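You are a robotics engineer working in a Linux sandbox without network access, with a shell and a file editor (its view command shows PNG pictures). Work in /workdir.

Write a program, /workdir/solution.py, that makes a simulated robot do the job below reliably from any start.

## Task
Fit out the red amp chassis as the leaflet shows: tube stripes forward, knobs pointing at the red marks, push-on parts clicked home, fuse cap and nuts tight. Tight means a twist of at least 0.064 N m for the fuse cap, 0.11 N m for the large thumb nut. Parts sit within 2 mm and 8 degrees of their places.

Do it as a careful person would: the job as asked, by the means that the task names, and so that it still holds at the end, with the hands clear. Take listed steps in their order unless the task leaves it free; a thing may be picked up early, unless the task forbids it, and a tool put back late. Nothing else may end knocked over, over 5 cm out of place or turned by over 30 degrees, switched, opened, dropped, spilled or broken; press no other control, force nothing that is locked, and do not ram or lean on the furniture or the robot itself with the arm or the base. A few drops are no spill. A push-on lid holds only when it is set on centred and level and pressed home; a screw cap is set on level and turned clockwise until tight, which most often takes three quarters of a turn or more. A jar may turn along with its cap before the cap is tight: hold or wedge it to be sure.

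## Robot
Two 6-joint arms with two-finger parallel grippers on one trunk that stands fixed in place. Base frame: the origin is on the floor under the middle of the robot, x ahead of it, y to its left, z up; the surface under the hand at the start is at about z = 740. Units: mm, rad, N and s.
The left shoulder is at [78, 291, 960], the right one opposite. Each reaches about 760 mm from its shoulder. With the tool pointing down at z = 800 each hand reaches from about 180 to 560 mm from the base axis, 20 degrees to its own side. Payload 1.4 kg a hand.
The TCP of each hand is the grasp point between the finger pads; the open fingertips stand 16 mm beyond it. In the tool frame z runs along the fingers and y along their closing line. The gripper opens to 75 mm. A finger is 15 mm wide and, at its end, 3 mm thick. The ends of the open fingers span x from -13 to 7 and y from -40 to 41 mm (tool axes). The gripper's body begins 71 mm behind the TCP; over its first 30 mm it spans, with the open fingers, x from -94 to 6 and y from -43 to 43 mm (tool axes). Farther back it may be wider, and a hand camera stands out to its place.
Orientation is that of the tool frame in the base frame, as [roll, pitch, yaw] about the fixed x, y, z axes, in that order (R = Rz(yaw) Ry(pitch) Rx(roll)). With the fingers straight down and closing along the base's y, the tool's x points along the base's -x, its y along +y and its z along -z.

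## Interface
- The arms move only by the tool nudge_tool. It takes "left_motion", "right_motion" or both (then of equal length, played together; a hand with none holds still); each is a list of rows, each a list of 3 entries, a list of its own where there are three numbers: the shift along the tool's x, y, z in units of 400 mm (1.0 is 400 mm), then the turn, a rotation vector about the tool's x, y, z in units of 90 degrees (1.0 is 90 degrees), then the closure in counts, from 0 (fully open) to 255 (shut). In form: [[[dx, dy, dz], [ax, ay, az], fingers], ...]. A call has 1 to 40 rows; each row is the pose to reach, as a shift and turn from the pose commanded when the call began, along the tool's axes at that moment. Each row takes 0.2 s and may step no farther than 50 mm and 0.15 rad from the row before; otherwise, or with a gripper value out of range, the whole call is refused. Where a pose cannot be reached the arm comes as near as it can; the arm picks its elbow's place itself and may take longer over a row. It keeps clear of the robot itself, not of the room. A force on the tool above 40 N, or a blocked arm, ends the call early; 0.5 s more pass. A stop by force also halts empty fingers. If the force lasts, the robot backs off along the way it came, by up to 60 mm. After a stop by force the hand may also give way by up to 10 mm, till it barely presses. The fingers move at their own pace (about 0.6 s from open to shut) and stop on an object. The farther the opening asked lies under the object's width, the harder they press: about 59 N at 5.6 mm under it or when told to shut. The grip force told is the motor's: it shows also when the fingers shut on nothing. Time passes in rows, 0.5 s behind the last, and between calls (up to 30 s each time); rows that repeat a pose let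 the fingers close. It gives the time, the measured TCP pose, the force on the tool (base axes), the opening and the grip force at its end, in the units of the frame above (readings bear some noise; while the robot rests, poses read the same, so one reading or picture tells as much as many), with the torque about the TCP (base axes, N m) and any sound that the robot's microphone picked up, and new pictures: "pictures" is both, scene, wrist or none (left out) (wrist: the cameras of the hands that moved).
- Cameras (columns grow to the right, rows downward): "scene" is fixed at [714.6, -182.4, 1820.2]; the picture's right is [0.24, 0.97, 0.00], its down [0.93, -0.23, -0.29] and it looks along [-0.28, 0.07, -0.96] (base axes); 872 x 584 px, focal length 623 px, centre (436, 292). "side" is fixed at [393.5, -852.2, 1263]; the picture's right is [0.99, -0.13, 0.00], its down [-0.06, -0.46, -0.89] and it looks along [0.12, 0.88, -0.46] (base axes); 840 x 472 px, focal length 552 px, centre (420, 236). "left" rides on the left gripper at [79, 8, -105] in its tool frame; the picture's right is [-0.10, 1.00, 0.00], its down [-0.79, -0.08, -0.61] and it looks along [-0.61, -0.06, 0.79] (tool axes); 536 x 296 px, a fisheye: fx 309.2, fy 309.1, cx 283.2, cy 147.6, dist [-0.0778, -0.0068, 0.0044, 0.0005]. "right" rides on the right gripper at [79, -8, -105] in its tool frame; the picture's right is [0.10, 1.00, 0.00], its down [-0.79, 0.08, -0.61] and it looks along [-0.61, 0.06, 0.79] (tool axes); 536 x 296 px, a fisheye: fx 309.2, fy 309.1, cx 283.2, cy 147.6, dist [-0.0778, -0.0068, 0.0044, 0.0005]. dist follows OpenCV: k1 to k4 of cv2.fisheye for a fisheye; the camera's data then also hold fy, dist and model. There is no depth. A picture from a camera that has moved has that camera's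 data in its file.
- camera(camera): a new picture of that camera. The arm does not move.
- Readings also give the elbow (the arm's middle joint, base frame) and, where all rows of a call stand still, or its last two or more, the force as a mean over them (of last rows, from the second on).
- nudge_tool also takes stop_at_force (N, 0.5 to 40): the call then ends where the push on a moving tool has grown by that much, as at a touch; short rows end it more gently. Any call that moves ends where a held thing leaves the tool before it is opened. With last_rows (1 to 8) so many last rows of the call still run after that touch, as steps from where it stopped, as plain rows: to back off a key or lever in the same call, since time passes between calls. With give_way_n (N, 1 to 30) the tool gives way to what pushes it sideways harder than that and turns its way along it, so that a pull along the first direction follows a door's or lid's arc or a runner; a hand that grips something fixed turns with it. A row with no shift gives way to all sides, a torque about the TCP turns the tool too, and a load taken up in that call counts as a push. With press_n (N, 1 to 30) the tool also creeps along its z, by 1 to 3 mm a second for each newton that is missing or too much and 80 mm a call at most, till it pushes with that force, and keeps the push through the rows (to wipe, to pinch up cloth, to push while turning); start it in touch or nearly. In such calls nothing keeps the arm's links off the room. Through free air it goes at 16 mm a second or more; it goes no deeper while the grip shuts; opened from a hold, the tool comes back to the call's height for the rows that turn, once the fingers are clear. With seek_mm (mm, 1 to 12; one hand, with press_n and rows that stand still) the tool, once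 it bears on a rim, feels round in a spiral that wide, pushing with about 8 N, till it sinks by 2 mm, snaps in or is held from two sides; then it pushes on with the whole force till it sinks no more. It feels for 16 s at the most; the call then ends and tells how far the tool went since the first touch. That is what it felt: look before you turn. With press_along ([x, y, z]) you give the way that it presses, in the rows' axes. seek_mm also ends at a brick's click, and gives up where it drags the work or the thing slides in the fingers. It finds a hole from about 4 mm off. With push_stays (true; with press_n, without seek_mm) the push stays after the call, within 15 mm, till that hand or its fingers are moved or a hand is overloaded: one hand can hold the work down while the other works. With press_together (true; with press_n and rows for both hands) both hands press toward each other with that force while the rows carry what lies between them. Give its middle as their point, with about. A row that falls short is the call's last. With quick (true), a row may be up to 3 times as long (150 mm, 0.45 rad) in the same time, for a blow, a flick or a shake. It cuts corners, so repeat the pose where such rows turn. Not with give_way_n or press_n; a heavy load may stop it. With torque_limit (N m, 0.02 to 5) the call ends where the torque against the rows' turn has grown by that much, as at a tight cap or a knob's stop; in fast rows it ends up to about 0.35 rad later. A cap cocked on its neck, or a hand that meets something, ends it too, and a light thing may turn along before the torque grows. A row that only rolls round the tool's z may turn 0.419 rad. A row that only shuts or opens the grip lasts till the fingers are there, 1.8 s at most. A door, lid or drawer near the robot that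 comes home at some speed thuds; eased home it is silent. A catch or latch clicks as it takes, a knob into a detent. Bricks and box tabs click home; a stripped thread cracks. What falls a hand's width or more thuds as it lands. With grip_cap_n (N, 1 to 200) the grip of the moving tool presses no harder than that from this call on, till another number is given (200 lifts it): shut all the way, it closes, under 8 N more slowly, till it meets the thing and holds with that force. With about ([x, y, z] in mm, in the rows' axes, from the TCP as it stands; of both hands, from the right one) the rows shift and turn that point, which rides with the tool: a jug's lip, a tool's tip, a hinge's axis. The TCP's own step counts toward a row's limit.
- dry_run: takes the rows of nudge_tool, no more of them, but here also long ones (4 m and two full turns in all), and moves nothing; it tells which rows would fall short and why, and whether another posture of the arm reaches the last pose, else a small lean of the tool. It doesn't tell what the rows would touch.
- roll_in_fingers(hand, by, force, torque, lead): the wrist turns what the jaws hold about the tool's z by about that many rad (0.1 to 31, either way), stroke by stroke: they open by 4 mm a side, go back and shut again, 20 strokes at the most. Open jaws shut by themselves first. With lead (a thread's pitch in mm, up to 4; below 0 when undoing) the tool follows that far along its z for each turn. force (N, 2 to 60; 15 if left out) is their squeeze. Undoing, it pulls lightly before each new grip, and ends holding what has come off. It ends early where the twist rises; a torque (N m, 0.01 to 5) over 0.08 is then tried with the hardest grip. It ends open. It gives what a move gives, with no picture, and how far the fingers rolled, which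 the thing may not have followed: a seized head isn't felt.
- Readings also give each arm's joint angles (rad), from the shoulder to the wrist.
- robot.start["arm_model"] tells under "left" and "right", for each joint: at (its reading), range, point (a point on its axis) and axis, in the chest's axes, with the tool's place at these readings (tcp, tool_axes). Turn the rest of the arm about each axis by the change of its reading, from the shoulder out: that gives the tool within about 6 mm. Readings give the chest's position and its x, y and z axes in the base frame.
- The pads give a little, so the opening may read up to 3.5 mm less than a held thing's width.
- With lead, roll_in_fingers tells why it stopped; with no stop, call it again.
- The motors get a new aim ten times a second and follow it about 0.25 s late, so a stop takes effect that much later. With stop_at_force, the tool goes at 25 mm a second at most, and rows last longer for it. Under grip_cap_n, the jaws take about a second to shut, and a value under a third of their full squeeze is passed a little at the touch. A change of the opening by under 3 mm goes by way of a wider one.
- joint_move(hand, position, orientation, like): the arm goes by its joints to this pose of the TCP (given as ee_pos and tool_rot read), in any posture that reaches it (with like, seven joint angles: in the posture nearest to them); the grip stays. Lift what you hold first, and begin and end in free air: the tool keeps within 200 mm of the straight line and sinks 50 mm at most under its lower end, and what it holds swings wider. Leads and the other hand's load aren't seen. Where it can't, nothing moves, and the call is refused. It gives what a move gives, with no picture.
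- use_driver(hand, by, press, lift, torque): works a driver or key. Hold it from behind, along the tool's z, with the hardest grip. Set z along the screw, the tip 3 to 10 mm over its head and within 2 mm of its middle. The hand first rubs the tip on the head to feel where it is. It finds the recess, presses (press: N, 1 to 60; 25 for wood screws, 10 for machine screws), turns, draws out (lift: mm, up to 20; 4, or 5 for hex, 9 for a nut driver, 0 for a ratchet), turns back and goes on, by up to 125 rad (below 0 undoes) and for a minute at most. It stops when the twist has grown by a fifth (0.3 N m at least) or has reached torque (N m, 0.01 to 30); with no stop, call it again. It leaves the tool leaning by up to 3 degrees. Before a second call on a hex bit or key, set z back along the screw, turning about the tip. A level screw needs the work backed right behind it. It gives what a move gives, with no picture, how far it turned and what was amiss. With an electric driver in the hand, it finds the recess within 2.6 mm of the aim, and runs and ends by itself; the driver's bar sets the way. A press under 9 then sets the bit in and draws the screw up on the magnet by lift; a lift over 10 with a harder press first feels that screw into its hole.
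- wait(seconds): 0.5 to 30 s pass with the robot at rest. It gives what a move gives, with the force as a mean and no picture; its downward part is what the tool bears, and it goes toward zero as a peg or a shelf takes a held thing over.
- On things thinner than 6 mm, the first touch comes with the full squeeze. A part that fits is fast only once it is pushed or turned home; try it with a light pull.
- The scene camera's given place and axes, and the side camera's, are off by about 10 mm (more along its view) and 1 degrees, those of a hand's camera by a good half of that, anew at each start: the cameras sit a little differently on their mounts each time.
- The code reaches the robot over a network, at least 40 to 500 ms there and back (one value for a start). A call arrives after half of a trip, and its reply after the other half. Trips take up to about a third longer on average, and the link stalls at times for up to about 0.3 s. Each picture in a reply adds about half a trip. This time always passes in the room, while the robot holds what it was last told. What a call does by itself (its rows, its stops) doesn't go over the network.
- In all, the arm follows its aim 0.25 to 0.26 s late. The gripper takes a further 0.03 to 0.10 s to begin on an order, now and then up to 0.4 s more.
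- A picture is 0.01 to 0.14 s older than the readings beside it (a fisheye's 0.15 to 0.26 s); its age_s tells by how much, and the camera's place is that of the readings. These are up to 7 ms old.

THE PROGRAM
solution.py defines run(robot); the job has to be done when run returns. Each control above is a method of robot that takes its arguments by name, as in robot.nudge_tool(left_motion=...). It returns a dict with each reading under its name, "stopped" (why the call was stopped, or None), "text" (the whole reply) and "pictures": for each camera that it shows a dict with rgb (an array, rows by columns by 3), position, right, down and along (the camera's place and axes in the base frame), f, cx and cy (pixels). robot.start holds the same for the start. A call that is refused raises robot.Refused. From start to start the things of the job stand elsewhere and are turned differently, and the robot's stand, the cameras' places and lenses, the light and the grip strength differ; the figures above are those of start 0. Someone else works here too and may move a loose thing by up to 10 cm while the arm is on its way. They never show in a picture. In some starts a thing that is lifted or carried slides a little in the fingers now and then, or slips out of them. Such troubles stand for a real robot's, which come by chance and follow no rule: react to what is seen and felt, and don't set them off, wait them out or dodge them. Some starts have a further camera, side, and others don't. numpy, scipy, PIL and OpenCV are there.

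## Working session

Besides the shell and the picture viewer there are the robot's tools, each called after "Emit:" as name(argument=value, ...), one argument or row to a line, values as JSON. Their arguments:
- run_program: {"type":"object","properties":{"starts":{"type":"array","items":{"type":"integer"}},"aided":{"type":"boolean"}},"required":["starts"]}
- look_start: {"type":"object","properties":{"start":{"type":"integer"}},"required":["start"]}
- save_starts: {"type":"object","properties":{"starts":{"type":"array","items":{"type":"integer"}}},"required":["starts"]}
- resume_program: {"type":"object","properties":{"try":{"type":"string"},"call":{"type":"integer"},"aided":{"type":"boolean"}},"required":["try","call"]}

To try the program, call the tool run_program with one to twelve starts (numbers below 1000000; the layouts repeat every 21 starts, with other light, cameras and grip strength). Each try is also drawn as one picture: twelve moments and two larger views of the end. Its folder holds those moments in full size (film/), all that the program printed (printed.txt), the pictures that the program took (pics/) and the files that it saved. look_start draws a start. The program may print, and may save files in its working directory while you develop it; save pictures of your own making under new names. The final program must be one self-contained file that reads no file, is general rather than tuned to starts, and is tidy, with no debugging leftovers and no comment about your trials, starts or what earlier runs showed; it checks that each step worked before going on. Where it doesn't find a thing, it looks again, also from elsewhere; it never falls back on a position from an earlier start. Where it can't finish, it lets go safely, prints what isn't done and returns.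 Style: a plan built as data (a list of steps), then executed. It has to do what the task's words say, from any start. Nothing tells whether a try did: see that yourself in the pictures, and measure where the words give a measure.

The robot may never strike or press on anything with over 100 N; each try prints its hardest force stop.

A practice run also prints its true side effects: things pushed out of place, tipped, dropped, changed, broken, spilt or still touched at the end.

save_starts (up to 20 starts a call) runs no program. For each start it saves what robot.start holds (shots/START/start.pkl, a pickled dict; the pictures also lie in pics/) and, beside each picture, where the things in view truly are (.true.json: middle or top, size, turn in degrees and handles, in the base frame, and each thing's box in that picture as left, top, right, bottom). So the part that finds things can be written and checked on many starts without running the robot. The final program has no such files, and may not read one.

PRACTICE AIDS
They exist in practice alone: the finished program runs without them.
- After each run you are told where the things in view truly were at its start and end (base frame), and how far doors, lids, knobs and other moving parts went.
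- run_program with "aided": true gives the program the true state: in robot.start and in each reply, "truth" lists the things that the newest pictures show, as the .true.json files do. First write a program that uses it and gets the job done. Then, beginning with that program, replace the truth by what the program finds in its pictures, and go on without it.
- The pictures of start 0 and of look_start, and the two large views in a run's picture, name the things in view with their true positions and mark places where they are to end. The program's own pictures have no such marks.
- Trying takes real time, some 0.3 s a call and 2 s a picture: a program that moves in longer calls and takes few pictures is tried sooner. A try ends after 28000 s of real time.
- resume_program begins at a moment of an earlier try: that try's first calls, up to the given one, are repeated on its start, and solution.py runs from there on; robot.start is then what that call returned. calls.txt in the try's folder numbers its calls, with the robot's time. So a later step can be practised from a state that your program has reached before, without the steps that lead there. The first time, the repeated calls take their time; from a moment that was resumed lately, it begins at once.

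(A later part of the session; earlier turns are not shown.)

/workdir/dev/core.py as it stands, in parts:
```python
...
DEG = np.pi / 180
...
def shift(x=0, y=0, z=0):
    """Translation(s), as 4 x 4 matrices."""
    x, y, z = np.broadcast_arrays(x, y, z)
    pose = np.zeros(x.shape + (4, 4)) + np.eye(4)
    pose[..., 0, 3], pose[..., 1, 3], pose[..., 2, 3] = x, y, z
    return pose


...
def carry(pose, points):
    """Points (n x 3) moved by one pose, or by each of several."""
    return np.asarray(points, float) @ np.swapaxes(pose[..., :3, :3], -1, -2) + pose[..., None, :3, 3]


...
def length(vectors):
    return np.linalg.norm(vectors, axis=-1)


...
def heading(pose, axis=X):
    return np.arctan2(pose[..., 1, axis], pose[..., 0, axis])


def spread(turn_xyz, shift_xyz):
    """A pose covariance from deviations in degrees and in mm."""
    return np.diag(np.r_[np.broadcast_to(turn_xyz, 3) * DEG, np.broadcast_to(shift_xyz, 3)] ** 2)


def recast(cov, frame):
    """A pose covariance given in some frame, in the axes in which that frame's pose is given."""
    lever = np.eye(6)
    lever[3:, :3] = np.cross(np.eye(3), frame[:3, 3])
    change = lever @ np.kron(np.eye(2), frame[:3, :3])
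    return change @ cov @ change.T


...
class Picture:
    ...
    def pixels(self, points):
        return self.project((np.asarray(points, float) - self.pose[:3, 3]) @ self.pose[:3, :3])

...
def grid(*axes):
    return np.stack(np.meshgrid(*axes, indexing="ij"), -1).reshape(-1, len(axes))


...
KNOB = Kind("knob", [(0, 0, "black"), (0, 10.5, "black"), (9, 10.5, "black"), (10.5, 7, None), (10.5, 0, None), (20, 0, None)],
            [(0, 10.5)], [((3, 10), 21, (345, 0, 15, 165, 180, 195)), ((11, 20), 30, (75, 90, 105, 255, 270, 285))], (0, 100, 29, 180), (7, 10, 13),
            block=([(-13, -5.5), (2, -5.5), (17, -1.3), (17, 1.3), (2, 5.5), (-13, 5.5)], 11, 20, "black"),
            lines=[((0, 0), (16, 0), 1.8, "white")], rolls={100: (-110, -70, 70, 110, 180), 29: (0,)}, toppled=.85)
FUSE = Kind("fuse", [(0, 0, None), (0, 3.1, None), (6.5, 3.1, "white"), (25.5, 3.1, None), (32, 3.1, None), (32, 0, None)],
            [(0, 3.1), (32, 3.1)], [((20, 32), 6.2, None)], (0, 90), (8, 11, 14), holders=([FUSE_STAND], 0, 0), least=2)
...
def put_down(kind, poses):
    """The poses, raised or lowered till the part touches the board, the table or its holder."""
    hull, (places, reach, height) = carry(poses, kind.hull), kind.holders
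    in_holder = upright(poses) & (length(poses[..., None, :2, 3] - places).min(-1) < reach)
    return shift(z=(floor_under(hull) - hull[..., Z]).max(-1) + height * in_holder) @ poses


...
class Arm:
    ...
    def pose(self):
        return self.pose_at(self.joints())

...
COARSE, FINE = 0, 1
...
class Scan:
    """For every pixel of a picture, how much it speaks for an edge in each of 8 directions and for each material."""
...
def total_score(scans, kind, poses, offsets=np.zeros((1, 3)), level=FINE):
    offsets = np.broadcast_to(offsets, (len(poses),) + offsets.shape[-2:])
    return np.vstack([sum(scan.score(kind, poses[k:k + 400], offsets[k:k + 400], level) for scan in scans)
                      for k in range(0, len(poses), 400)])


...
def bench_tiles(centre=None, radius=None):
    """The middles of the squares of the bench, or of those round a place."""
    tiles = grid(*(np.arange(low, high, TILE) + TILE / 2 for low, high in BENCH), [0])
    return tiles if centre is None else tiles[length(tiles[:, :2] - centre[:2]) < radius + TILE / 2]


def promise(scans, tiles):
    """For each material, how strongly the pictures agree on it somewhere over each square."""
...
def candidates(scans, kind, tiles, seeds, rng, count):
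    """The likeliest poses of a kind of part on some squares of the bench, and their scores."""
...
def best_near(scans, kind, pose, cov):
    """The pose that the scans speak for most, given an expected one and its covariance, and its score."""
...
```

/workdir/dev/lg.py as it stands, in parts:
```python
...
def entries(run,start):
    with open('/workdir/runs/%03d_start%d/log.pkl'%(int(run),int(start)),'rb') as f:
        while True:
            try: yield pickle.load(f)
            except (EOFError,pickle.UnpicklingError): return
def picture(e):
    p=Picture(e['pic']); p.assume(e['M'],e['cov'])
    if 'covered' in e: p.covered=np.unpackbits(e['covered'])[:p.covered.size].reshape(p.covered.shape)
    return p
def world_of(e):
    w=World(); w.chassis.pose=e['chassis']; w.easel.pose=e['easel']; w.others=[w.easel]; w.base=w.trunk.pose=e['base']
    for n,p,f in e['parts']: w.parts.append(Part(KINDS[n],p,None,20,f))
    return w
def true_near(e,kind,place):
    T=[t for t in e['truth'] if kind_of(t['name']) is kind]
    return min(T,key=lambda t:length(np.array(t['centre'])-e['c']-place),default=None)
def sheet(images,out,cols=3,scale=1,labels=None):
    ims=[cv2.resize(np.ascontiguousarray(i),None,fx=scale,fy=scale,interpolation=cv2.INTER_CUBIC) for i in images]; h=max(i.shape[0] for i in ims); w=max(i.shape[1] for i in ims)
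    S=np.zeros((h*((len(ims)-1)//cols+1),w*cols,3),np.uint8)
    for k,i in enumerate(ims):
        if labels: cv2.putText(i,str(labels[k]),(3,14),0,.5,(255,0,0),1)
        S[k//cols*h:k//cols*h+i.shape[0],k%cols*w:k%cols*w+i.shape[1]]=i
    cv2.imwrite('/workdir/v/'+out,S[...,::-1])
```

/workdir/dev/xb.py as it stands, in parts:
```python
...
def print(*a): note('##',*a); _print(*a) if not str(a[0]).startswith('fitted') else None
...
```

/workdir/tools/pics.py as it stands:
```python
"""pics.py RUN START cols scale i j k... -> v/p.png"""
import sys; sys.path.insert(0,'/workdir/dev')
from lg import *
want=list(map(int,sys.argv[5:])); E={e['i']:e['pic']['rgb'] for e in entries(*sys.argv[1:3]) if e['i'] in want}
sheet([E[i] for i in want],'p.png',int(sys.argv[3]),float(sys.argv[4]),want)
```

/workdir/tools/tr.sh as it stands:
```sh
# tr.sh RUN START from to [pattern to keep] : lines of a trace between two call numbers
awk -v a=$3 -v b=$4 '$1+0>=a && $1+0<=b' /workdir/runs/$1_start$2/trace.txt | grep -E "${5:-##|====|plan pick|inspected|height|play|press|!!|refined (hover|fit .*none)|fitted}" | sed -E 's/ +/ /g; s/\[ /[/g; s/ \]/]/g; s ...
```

```bash
cd /workdir && P="##|====|plan pick|height|play|!!|fitted|inspected|near (fit|check)"; bash tools/tr.sh 015 124 490 800 "$P" 125 | head -40; python3 tools/pics.py 015 107 3 1 3 4 5 6 7 8 9 10 11; grep sorted runs/015_start107/trace.txt | cut -c1-900 | head -1 | tr ';' '\n' | grep knob
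```

```text
492 insp fuse cap[-73.4 -239.6 760.8] t0 y-50 | [-0.6 -0.4 -0.8] t0 y-73 score 29
492 plan pick right cost 11.5 final True tool pitch 50 to [-68. -135.2 818.] t0 pick pitch 50
495 near fit fuse cap score 0.0 [0. 0. 0.] [0. 0. 0.]
495 ## fuse cap: it is no longer where it was
500 insp fuse cap[-73.6 -239.7 760.7] t0 y19 | [-0.4 -0.3 -0.7] t0 y-73 score 27
500 plan pick right cost 11.5 final True tool pitch 50 to [-68. -135.1 818.] t0 pick pitch 50
503 near fit fuse cap score 0.0 [0. 0. 0.] [0. 0. 0.]
524 play 3.03
524 height screw 3.01 xy [0.5 2.4]
582 !! fit/screw/press [] stopped in row 17 (right hand): the held thing left the tool; the commanded pose is now the measure
582 ## fuse cap: stopped in row 17 (right hand): the held thing left the tool; the commanded pose is now the measured one
617 insp None
664 insp None
683 insp None
729 insp fuse cap[-28.4 -303.9 758.] t89 y-60 | [-39.6 168.9 71.] t0 y-107 score 7
729 plan pick right cost 16.3 final False FETCH pick pitch 6
732 near fit fuse cap score 2.8 [0.4 -0. 0.2] [0. 0.6 -0.1]
740 !! hover/go/follow [] stopped in row 4 (right hand): the force on the tool passed its limit at 40 N (the readings are fro
740 ## fuse cap: stopped in row 4 (right hand): the force on the tool passed its limit at 40 N (the readings are from after t
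764 insp None
783 insp None
 knob[-135.2  235.2  759. ] t0 y-25 51
 knob[-93.6 321.5 759. ] t0 y7 27
 knob[  45.  -309.3  759. ] t180 y-14 12
```

View /workdir/v/p.png

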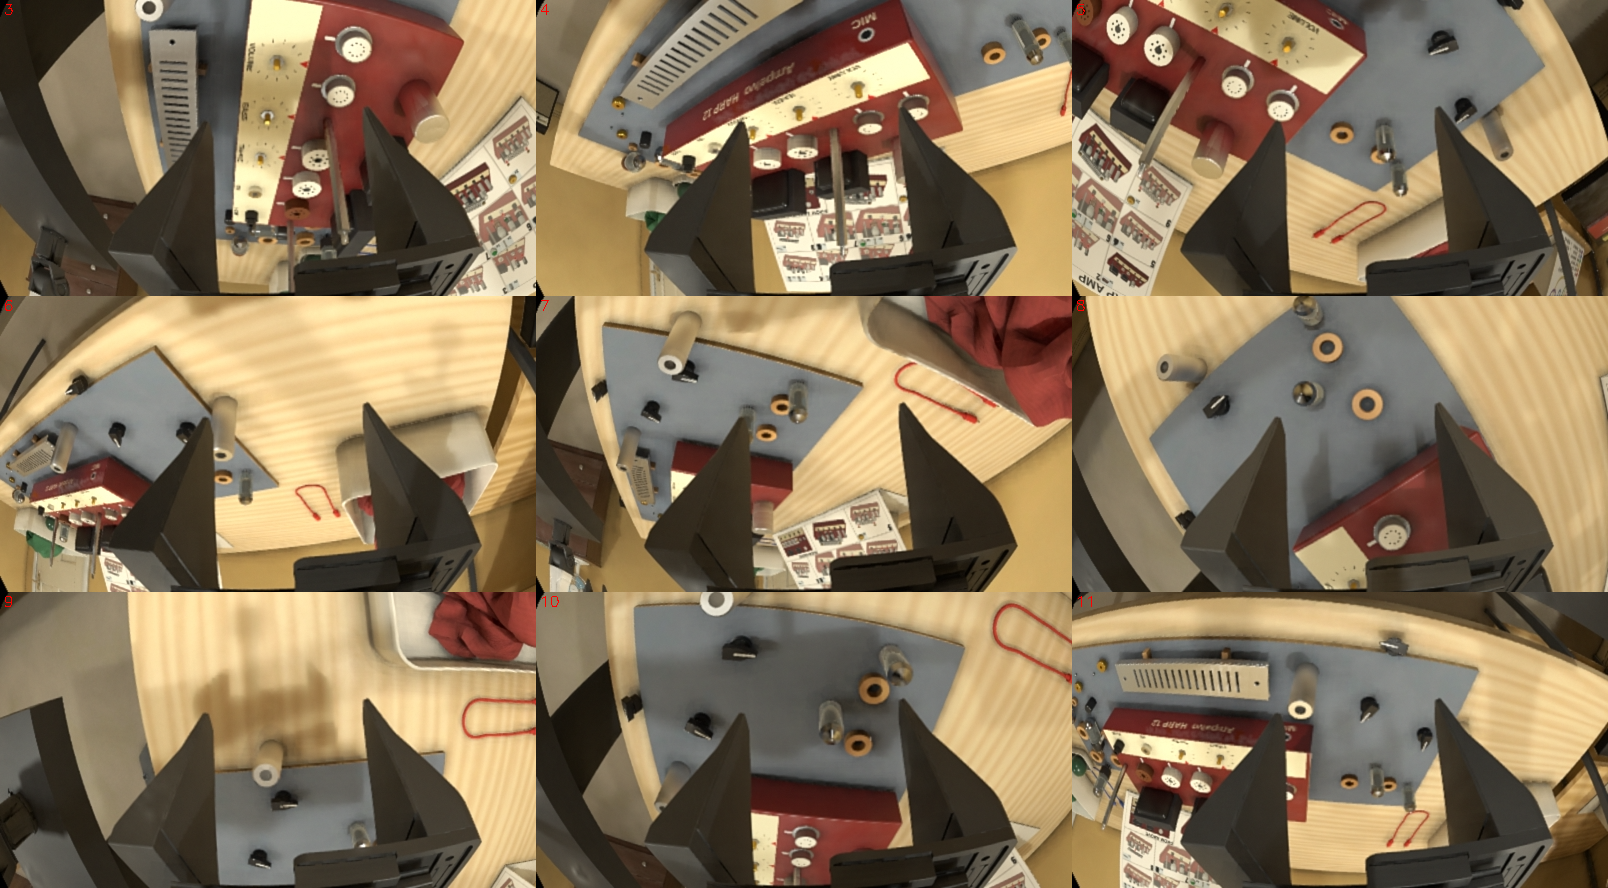

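```bash
cd /workdir && for s in 124 112; do grep -B2 -A1 "left the tool" runs/015_start$s/moves.txt | cut -c1-150 | sed 's/stopped in.*/STOP/'; done | sed -E 's/pos\[|\]//g; s/, /,/g'
```

```text
259 692 r fit/screw rows19 545.7,39.1,954.5 F[-2.0,-1.1,-0.6 T[0.02,0.01,0.02 open28.0 grip0  
260 693 r fit/screw/shut rows3 545.0,40.0,954.1 F[0.2,-0.6,0.6 T[0.01,0.05,0.0 open18.9 grip20  
261 697 r fit/screw/press rows15 524.0,49.7,950.0 F[1.6,3.2,2.4 T[-0.03,0.0,-0.06 open0.1 grip29  STOP
262 700 r go_to_best/go/follow rows12 373.1,-28.5,904.1 F[1.8,0.9,1.0 T[-0.06,0.04,0.03 open0.1 grip29  
--
318 854 l fit/screw rows24 545.0,33.3,962.4 F[-2.4,2.4,-0.5 T[-0.01,-0.02,-0.01 open27.9 grip0  
319 856 l fit/screw/shut rows3 545.6,32.3,956.9 F[-0.6,1.1,-0.4 T[0.08,0.01,0.03 open18.4 grip15  
320 860 l fit/screw/press rows20 554.9,31.4,961.1 F[6.6,-2.3,1.8 T[0.01,0.04,-0.06 open0.0 grip0  STOP
321 864 l go_to_best/go/follow rows12 378.9,110.2,905.8 F[2.4,-1.7,0.7 T[0.01,0.08,-0.02 open0.0 grip0  
--
580 1594 r fit/screw rows21 484.2,-147.0,839.1 F[0.0,0.0,0.6 T[-0.02,0.01,0.0 open27.0 grip0  
581 1596 r fit/screw/shut rows3 484.0,-147.2,838.9 F[-0.4,-0.4,1.3 T[0.04,0.11,0.05 open18.1 grip14  
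582 1600 r fit/screw/press rows17 474.4,-116.6,827.2 F[0.1,0.7,-0.1 T[0.05,-0.02,-0.02 open0.1 grip27  STOP
583 1602 r search/rise/follow rows4 471.3,-118.7,864.6 F[-1.5,0.2,-0.4 T[0.05,-0.01,0.02 open0.1 grip27  
--
1648 4531 r fit/pick/shut rows3 536.0,-313.9,765.4 F[3.9,1.0,1.0 T[0.01,0.14,-0.07 open37.6 grip44  
1649 4532 r pick/rise/follow rows3 534.6,-313.5,768.0 F[-5.3,-1.0,-11.8 T[-0.01,-0.22,-0.01 open37.8 grip43  
1651 4539 r hover/go/follow rows23 468.8,-389.8,828.6 F[-6.7,1.2,-0.4 T[0.0,-0.02,-0.03 open8.3 grip0  STOP
1652 4540 r search/rise/follow rows4 469.5,-389.2,864.2 F[0.0,-0.2,-1.8 T[-0.01,-0.04,-0.03 open0.2 grip33  
246 745 l fit/insert/play rows6 497.5,141.1,947.2 F[3.7,-1.9,-2.7 T[-0.09,0.16,0.2 open17.7 grip38  
247 746 l fit/screw/shut rows3 497.6,141.4,947.1 F[1.8,-2.0,-4.2 T[-0.12,0.03,0.16 open17.9 grip19  
248 750 l fit/screw/press rows24 493.9,156.2,959.8 F[-5.8,0.6,-1.4 T[0.01,-0.07,-0.02 open4.1 grip0  STOP
249 753 l go_to_best/go/follow rows10 443.3,280.9,890.5 F[-1.4,0.7,0.8 T[-0.01,0.0,-0.02 open0.0 grip34  
--
359 1138 l fit/screw rows30 498.4,141.7,954.4 F[4.0,-2.3,2.2 T[0.01,0.03,0.0 open28.0 grip0  
360 1140 l fit/screw/shut rows3 499.1,141.5,951.9 F[-3.6,1.3,-0.8 T[-0.07,-0.01,-0.03 open18.7 grip14  
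361 1142 l fit/screw/press rows26 493.2,143.6,954.9 F[-7.4,2.9,-2.0 T[-0.06,-0.03,-0.03 open10.0 grip0  STOP
362 1147 l go_to_best/go/follow rows17 354.0,229.4,889.8 F[0.1,-0.5,1.0 T[0.04,0.03,0.01 open0.0 grip33  
```

```bash
cd /workdir/dev && cat > an21.py <<'EOF'
from lg import *
E=[e for e in entries(15,107) if 'M' in e and e['i']<29 and e['cam']=='left']
w=world_of(E[-1]); w.parts=[]
scans=[Scan(picture(e),w) for e in E]
c=np.array([287,190,753])-E[0]['c']; print(c)
tiles=bench_tiles(c,20); print(promise(scans,tiles)[KNOB.materials].max(0), np.sort(promise(scans,bench_tiles())[KNOB.materials].max(0))[::-1][:30].round())
P,S=candidates(scans,KNOB,tiles,[],np.random.default_rng(0),6)
for p,s in zip(P,S): print(carry(p,[KNOB.middle])[0],np.arccos(p[2,2])/DEG,heading(p,Z)/DEG,s)
rng=np.random.default_rng(0)
R=Rotation.random(6000,random_state=1).as_matrix(); P=np.tile(np.eye(4),(6000,1,1)); P[:,:3,:3]=R; P=shift(*c)@P@shift(*-KNOB.middle)
off=grid([-3,0,3],[-3,0,3],[-2,0,2]); S=total_score(scans,KNOB,P,off,COARSE); k=np.argsort(-S.max(1))[:4]
for j in k:
    p,s=best_near(scans,KNOB,shift(*off[S[j].argmax()])@P[j],recast(spread(10,2),shift(*KNOB.middle))); print('free',carry(p,[KNOB.middle])[0],np.arccos(p[2,2])/DEG,heading(p,Z)/DEG,s,p[2,:3]*100,'put down by',(put_down(KNOB,p)-p)[2,3])
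ims=[]
for e in E:
    pic=picture(e); u,v=pic.pixels(c[None])[0].round().astype(int)
    if 30<u<506 and 30<v<266: ims.append(pic.rgb[v-30:v+30,u-30:u+30])
sheet(ims,'p.png',6,4)
EOF
python3 an21.py
```

```text
[-223.  245.  753.]
[179.2   0.7 415.1  76.4] [759. 703. 685. 648. 586. 556. 415. 200. 199. 183. 179. 137. 129. 126. 119. 112. 110. 103. 100.  83.  76.  69.  41.  41.  40.  39.  37.  36.  34.  34.]
[-220.7  249.3  750. ] nan -1.1187376606849473 -0.95806884765625
[-223.2  245.1  750. ] 179.99999879258172 -1.3815937415492676 0.13652563095092773
[-222.4  248.7  753.7] 83.00119079953797 134.38252849811306 0.25919783115386963
[-220.4  249.2  759. ] 180.0 -16.32696511662157 -5.270715713500977
[-220.9  245.7  756.2] 110.29189653379632 -101.03909886291467 2.906005382537842
[-222.3  248.2  750. ] nan -1.0391117651965702 -3.2505970001220703
[-225.2  247.2  750. ] 8.537736462515939e-07 0.0 -17.463298797607422
free [-222.8  245.8  755.2] 30.698721933625198 -173.411457870413 23.277113 [-11.7  49.7  86. ] put down by -1.3768442633514724
free [-223.6  246.   755. ] 25.059001763506124 -167.63194518823443 25.702377 [-13.9  40.   90.6] put down by -1.093170989383566
free [-222.5  246.5  755.2] 32.63653463688039 -176.36717098095383 23.91824 [-10.9  52.8  84.2] put down by -1.1897595186251237
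free [-222.9  245.8  754.6] 27.837609008082303 -171.51368119274235 25.144981 [-11.   45.4  88.4] put down by -0.9500798638421202/workdir/dev/an21.py:8: RuntimeWarning: invalid value encountered in arccos
  for p,s in zip(P,S): print(carry(p,[KNOB.middle])[0],np.arccos(p[2,2])/DEG,heading(p,Z)/DEG,s)
```

View /workdir/v/p.png

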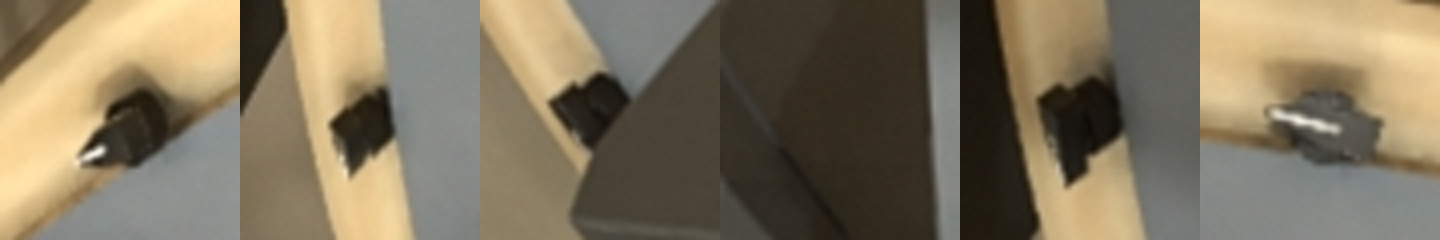

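```bash
cd /workdir && sed -n 1,94p src/p3_shapes.py | cut -c1-190 | sed -n 1,94p
```

```text
# ---------------------------------------------------------------- shapes

TABLE, BOARD, DECK = 740., 749., 806.
TUBE_ROW, PANEL_ROW = -10.2, -68.3
NOVAL_TOP, OCTAL_TOP = 817.7, 820.9
NOVALS, OCTALS, SHAFTS, POSTS = (138., 90.), (8., -46., -103.), (110., 50., -10.), (50., -152.)
LAMP, FUSE_HOLDER = -75., -135.
BIG_RINGS, SMALL_RINGS = [(50, -235), (50, -310), (-25, -310)], [(30, 300), (30, 235)]
FUSE_STAND, JEWEL_RING, NUT_PINS = (-25, -235), (-100, -300), [(-160, -200), (-160, -260)]


def box(x0, x1, y0, y1, z0, z1):
    """A solid: its middle, its half sizes along x and y, a radius added to those, its half height."""
    return [(x0 + x1) / 2, (y0 + y1) / 2, (z0 + z1) / 2, abs(x1 - x0) / 2, abs(y1 - y0) / 2, 0, (z1 - z0) / 2]


def post(x, y, radius, z0, z1):
    return [x, y, (z0 + z1) / 2, 0, 0, radius, (z1 - z0) / 2]


@dataclass(eq=False)
class Fixture:
    """A shape whose edges are the same from every side."""
    samples: np.ndarray
    solids: list

    def outline(self, eye):
        return self.samples


def chassis_shape():
    parts = [straight((x, -160, DECK), (x, 160, DECK), (way, 0, 0), "cream", "red") for x, way in ((-94.3, 1), (-41.6, -1))]
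    parts += [straight((-90, side * 165.2, DECK), (-46, side * 165.2, DECK), (0, -side, 0), "cream", "red", 4) for side in (1, -1)]
    parts += [circle((TUBE_ROW, y, OCTAL_TOP), 16.8, "white", "shade") for y in OCTALS[:2]]
    parts += [circle((TUBE_ROW, y, NOVAL_TOP), 11.85, "white", "shade") for y in NOVALS]
    for y in OCTALS:
        parts.append(np.delete(circle((TUBE_ROW, y, OCTAL_TOP), 3.6, "black", "white", 8), 4, 0))
        parts += [edges((TUBE_ROW, y, OCTAL_TOP) + 8.73 * spokes(8, np.pi / 8), np.eye(3)[k], np.eye(3)[1 - k], "ink", "white", 1.2)
                  for k in (0, 1)]
    for y in OCTALS + NOVALS:
        parts.append(straight((-29.4, y, DECK), (-35.4, y, DECK), (0, 1, 0), "white", "red", 2, 1.6))
        parts.append(edges((-37.7 if y in OCTALS else -34.8, y, DECK), (0, 1, 0), (1, 0, 0), "white", "red"))
    for y in SHAFTS:
        out = turn(Z, np.r_[-5:0, 1:6] * 26.8 * DEG)[:, :3, X]
        parts.append(edges((PANEL_ROW, y, DECK) + 20 * out, out, np.cross([0, 0, 1], out), "ink", "cream", .4))
        parts += [straight((-42.9, y + side * 3.6, DECK), (-47.3, y + side * 1.1, DECK), (0, -side, 0), "mark", "cream", 2.5)
                  for side in (1, -1)]
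    solids = [box(-95, 95, -170, 170, BOARD, DECK), box(36, 90, -147, -53, DECK, 872), box(40, 86, -38, 32, DECK, 858),
              post(66, 100, 18, DECK, 855), post(PANEL_ROW, LAMP, 8.5, DECK, 814.5),
              post(PANEL_ROW, FUSE_HOLDER, 9, DECK, 817), post(PANEL_ROW, FUSE_HOLDER, 6, DECK, 824)]
    solids += [post(TUBE_ROW, y, 17, DECK, OCTAL_TOP) for y in OCTALS] + [post(TUBE_ROW, y, 12, DECK, NOVAL_TOP) for y in NOVALS]
    solids += [post(PANEL_ROW, y, 3, DECK, 820) for y in SHAFTS]
    solids += [post(TUBE_ROW, y, radius, DECK, top) for y in POSTS for radius, top in ((5, 920), (2.5, 933))]
    return Fixture(np.vstack(parts), solids)


def board_shape():
    parts = [straight((x, -355, BOARD), (x, 355, BOARD), (way, 0, 0), "board", "wood", 15) for x, way in ((-210, 1), (110, -1))]
    parts += [straight((-205, side * 360, BOARD), (105, side * 360, BOARD), (0, -side, 0), "board", "wood", 12) for side in (1, -1)]
    solids = [box(15, 290, -700, -470, TABLE, 850), box(15, 290, 490, 720, TABLE, 850),
              post(*FUSE_STAND, 8.5, BOARD, 761), post(*JEWEL_RING, 9, BOARD, 758)]
    solids += [post(*place, 2.5, BOARD, 754) for place in NUT_PINS]
    solids += [box(-197, -137, side * 51, side * 60, BOARD, 761) for side in (1, -1)]
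    for places, outer, inner, top in ((BIG_RINGS, 18.9, 10, 765.9), (SMALL_RINGS, 13.8, 6.7, 759.6)):
        for place in places:
            parts += [circle((*place, top), inner, "hole", "ring", 12), circle((*place, top), outer, "ring", "bark", 12)]
            solids.append(post(*place, outer, BOARD, top))
    return Fixture(np.vstack(parts), solids)


def easel_shape():
    """The leaflet on its stand, with the origin under the middle of its lower edge."""
    lean = shift(z=TABLE + 2) @ turn(Y, 29.5 * DEG)
    parts = []
    for corners, inside, outside, step in (([(208, 298), (208, 0), (-208, 0), (-208, 298)], "paper", "wood", 30),
                                           ([(-184, 36), (-184, 83), (-62, 83), (-62, 36)], "red", "paper", 12),
                                           ([(62, 70), (88, 38), (-22, 17), (-42, 58)], "red", "paper", 12),
                                           ([(184, 236), (192, 218), (112, 197), (102, 222)], "red", "paper", 12)):
        corners = carry(lean, [(0, y, up) for y, up in corners])
        parts += [straight(start, end, np.cross(unit(end - start), lean[:3, X]), inside, outside, step)
                  for start, end in zip(corners, corners[1:])]
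    solids = [box(up * np.tan(29.5 * DEG) - 4, 190, -214, 214, TABLE + up, TABLE + up + 22) for up in range(0, 260, 22)]
    return Fixture(np.vstack(parts), solids)


# Mean and deviation of brightness against the floor, of redness and of yellowness, all as logarithms.
MATERIALS = dict(black=((-1.15, .08, .1), (.33, .07, .1)), glass=((-.15, .06, .145), (.22, .04, .055)),
                 silver=((0, .13, .18), (.28, .06, .1)), brown=((-.6, .47, .45), (.25, .1, .12)),
                 green=((-.28, -.65, .65), (.25, .3, .18)), brass=((-.1, .25, .82), (.5, .08, .22)),
                 white=((.25, .08, .13), (.3, .05, .08)), moss=((-.5, -.24, .29), (.25, .08, .08)))
TELLING = dict(green=3.5, line=4)
EDGE = -1
```

```bash
cd /workdir/dev && cat > an22.py <<'EOF'
from lg import *
ims=[];L=[]
for e in entries(15,111):
    if 36<e['i']<130 and 'M' in e and e['cam']!='scene':
        t=true_near(e,FUSE,(0,0,0))
        if t: c=np.array(t['centre'])-e['c']; tt=t
        pic=picture(e); u,v=pic.pixels(c[None])[0].round().astype(int); d=length(c-pic.pose[:3,3])
        if 40<u<496 and 40<v<256 and d<330 and len(ims)<12: ims.append(pic.rgb[v-40:v+40,u-40:u+40]); L.append('%d %d'%(e['i'],d)); print(e['i'],c,tt['tilt'],e['tag'][4:30],end='; ')
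sheet(ims,'p.png',6,3,L)
EOF
python3 an22.py; grep sorted ../runs/015_start111/trace.txt | sed -n 2,6p | tr ';' '\n' | grep -E "fuse\[|missing"
```

```text
37 [-141. -493.  777.] 12 hover/look_at_held/look; 38 [-145. -492.  756.] 0 set_down/look; 39 [-145. -492.  756.] 0 find/inspect/look_closely/; 40 [-145. -492.  756.] 0 find/inspect/look_closely/; 42 [-145. -492.  756.] 0 find/search/explore/look; 44 [-145. -492.  756.] 0 find/search/explore/look; 47 [-145. -492.  756.] 0 find/inspect/look_closely/; 48 [-145. -492.  756.] 0 find/inspect/look_closely/; 49 [-145. -492.  756.] 0 find/search/explore/look; 50 [-145. -492.  756.] 0 find/search/explore/look; 51 [-145. -492.  756.] 0 find/search/explore/look; 52 [-145. -492.  756.] 0 find/search/explore/look;  missing [] guard[-166.    -0.2  766.5] t0 y0 344
 fuse[-255.3 -483.4  743.1] t90 y89 6
 missing [] guard[-166.    -0.2  766.5] t0 y0 344
 fuse[-255.3 -543.2  743.1] t90 y89 2
 missing [] guard[-166.     1.   766.5] t0 y-0 222
 fuse[ 171.5 -420.8  743.1] t90 y-178 13
 missing [] guard[-166.     1.   766.5] t0 y-0 222
 fuse[ 259.8 -374.3  743.1] t90 y-3 6
 missing [] guard[-166.    -0.3  766.5] t0 y180 168
 fuse[ -41.3 -318.   752.1] t90 y-95 2
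```

View /workdir/v/p.png

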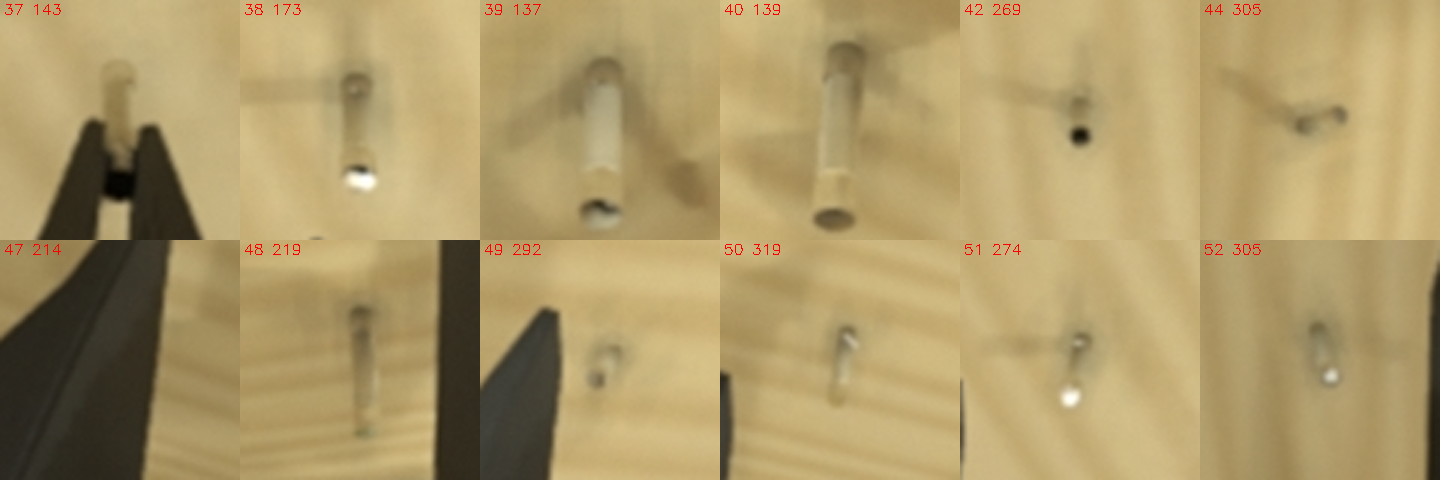

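```bash
cd /workdir && ls && wc -l src/*
```

```text
dev
pics
runs
shots
solution.py
src
start0
tools
v
   182 src/p1_geometry.py
   233 src/p2_pictures.py
   273 src/p3_shapes.py
   186 src/p4_world.py
   226 src/p5_arm.py
   280 src/p6_planning.py
   312 src/p7_finding.py
   284 src/p8_looking.py
   328 src/p9_fitting.py
  2304 total
```

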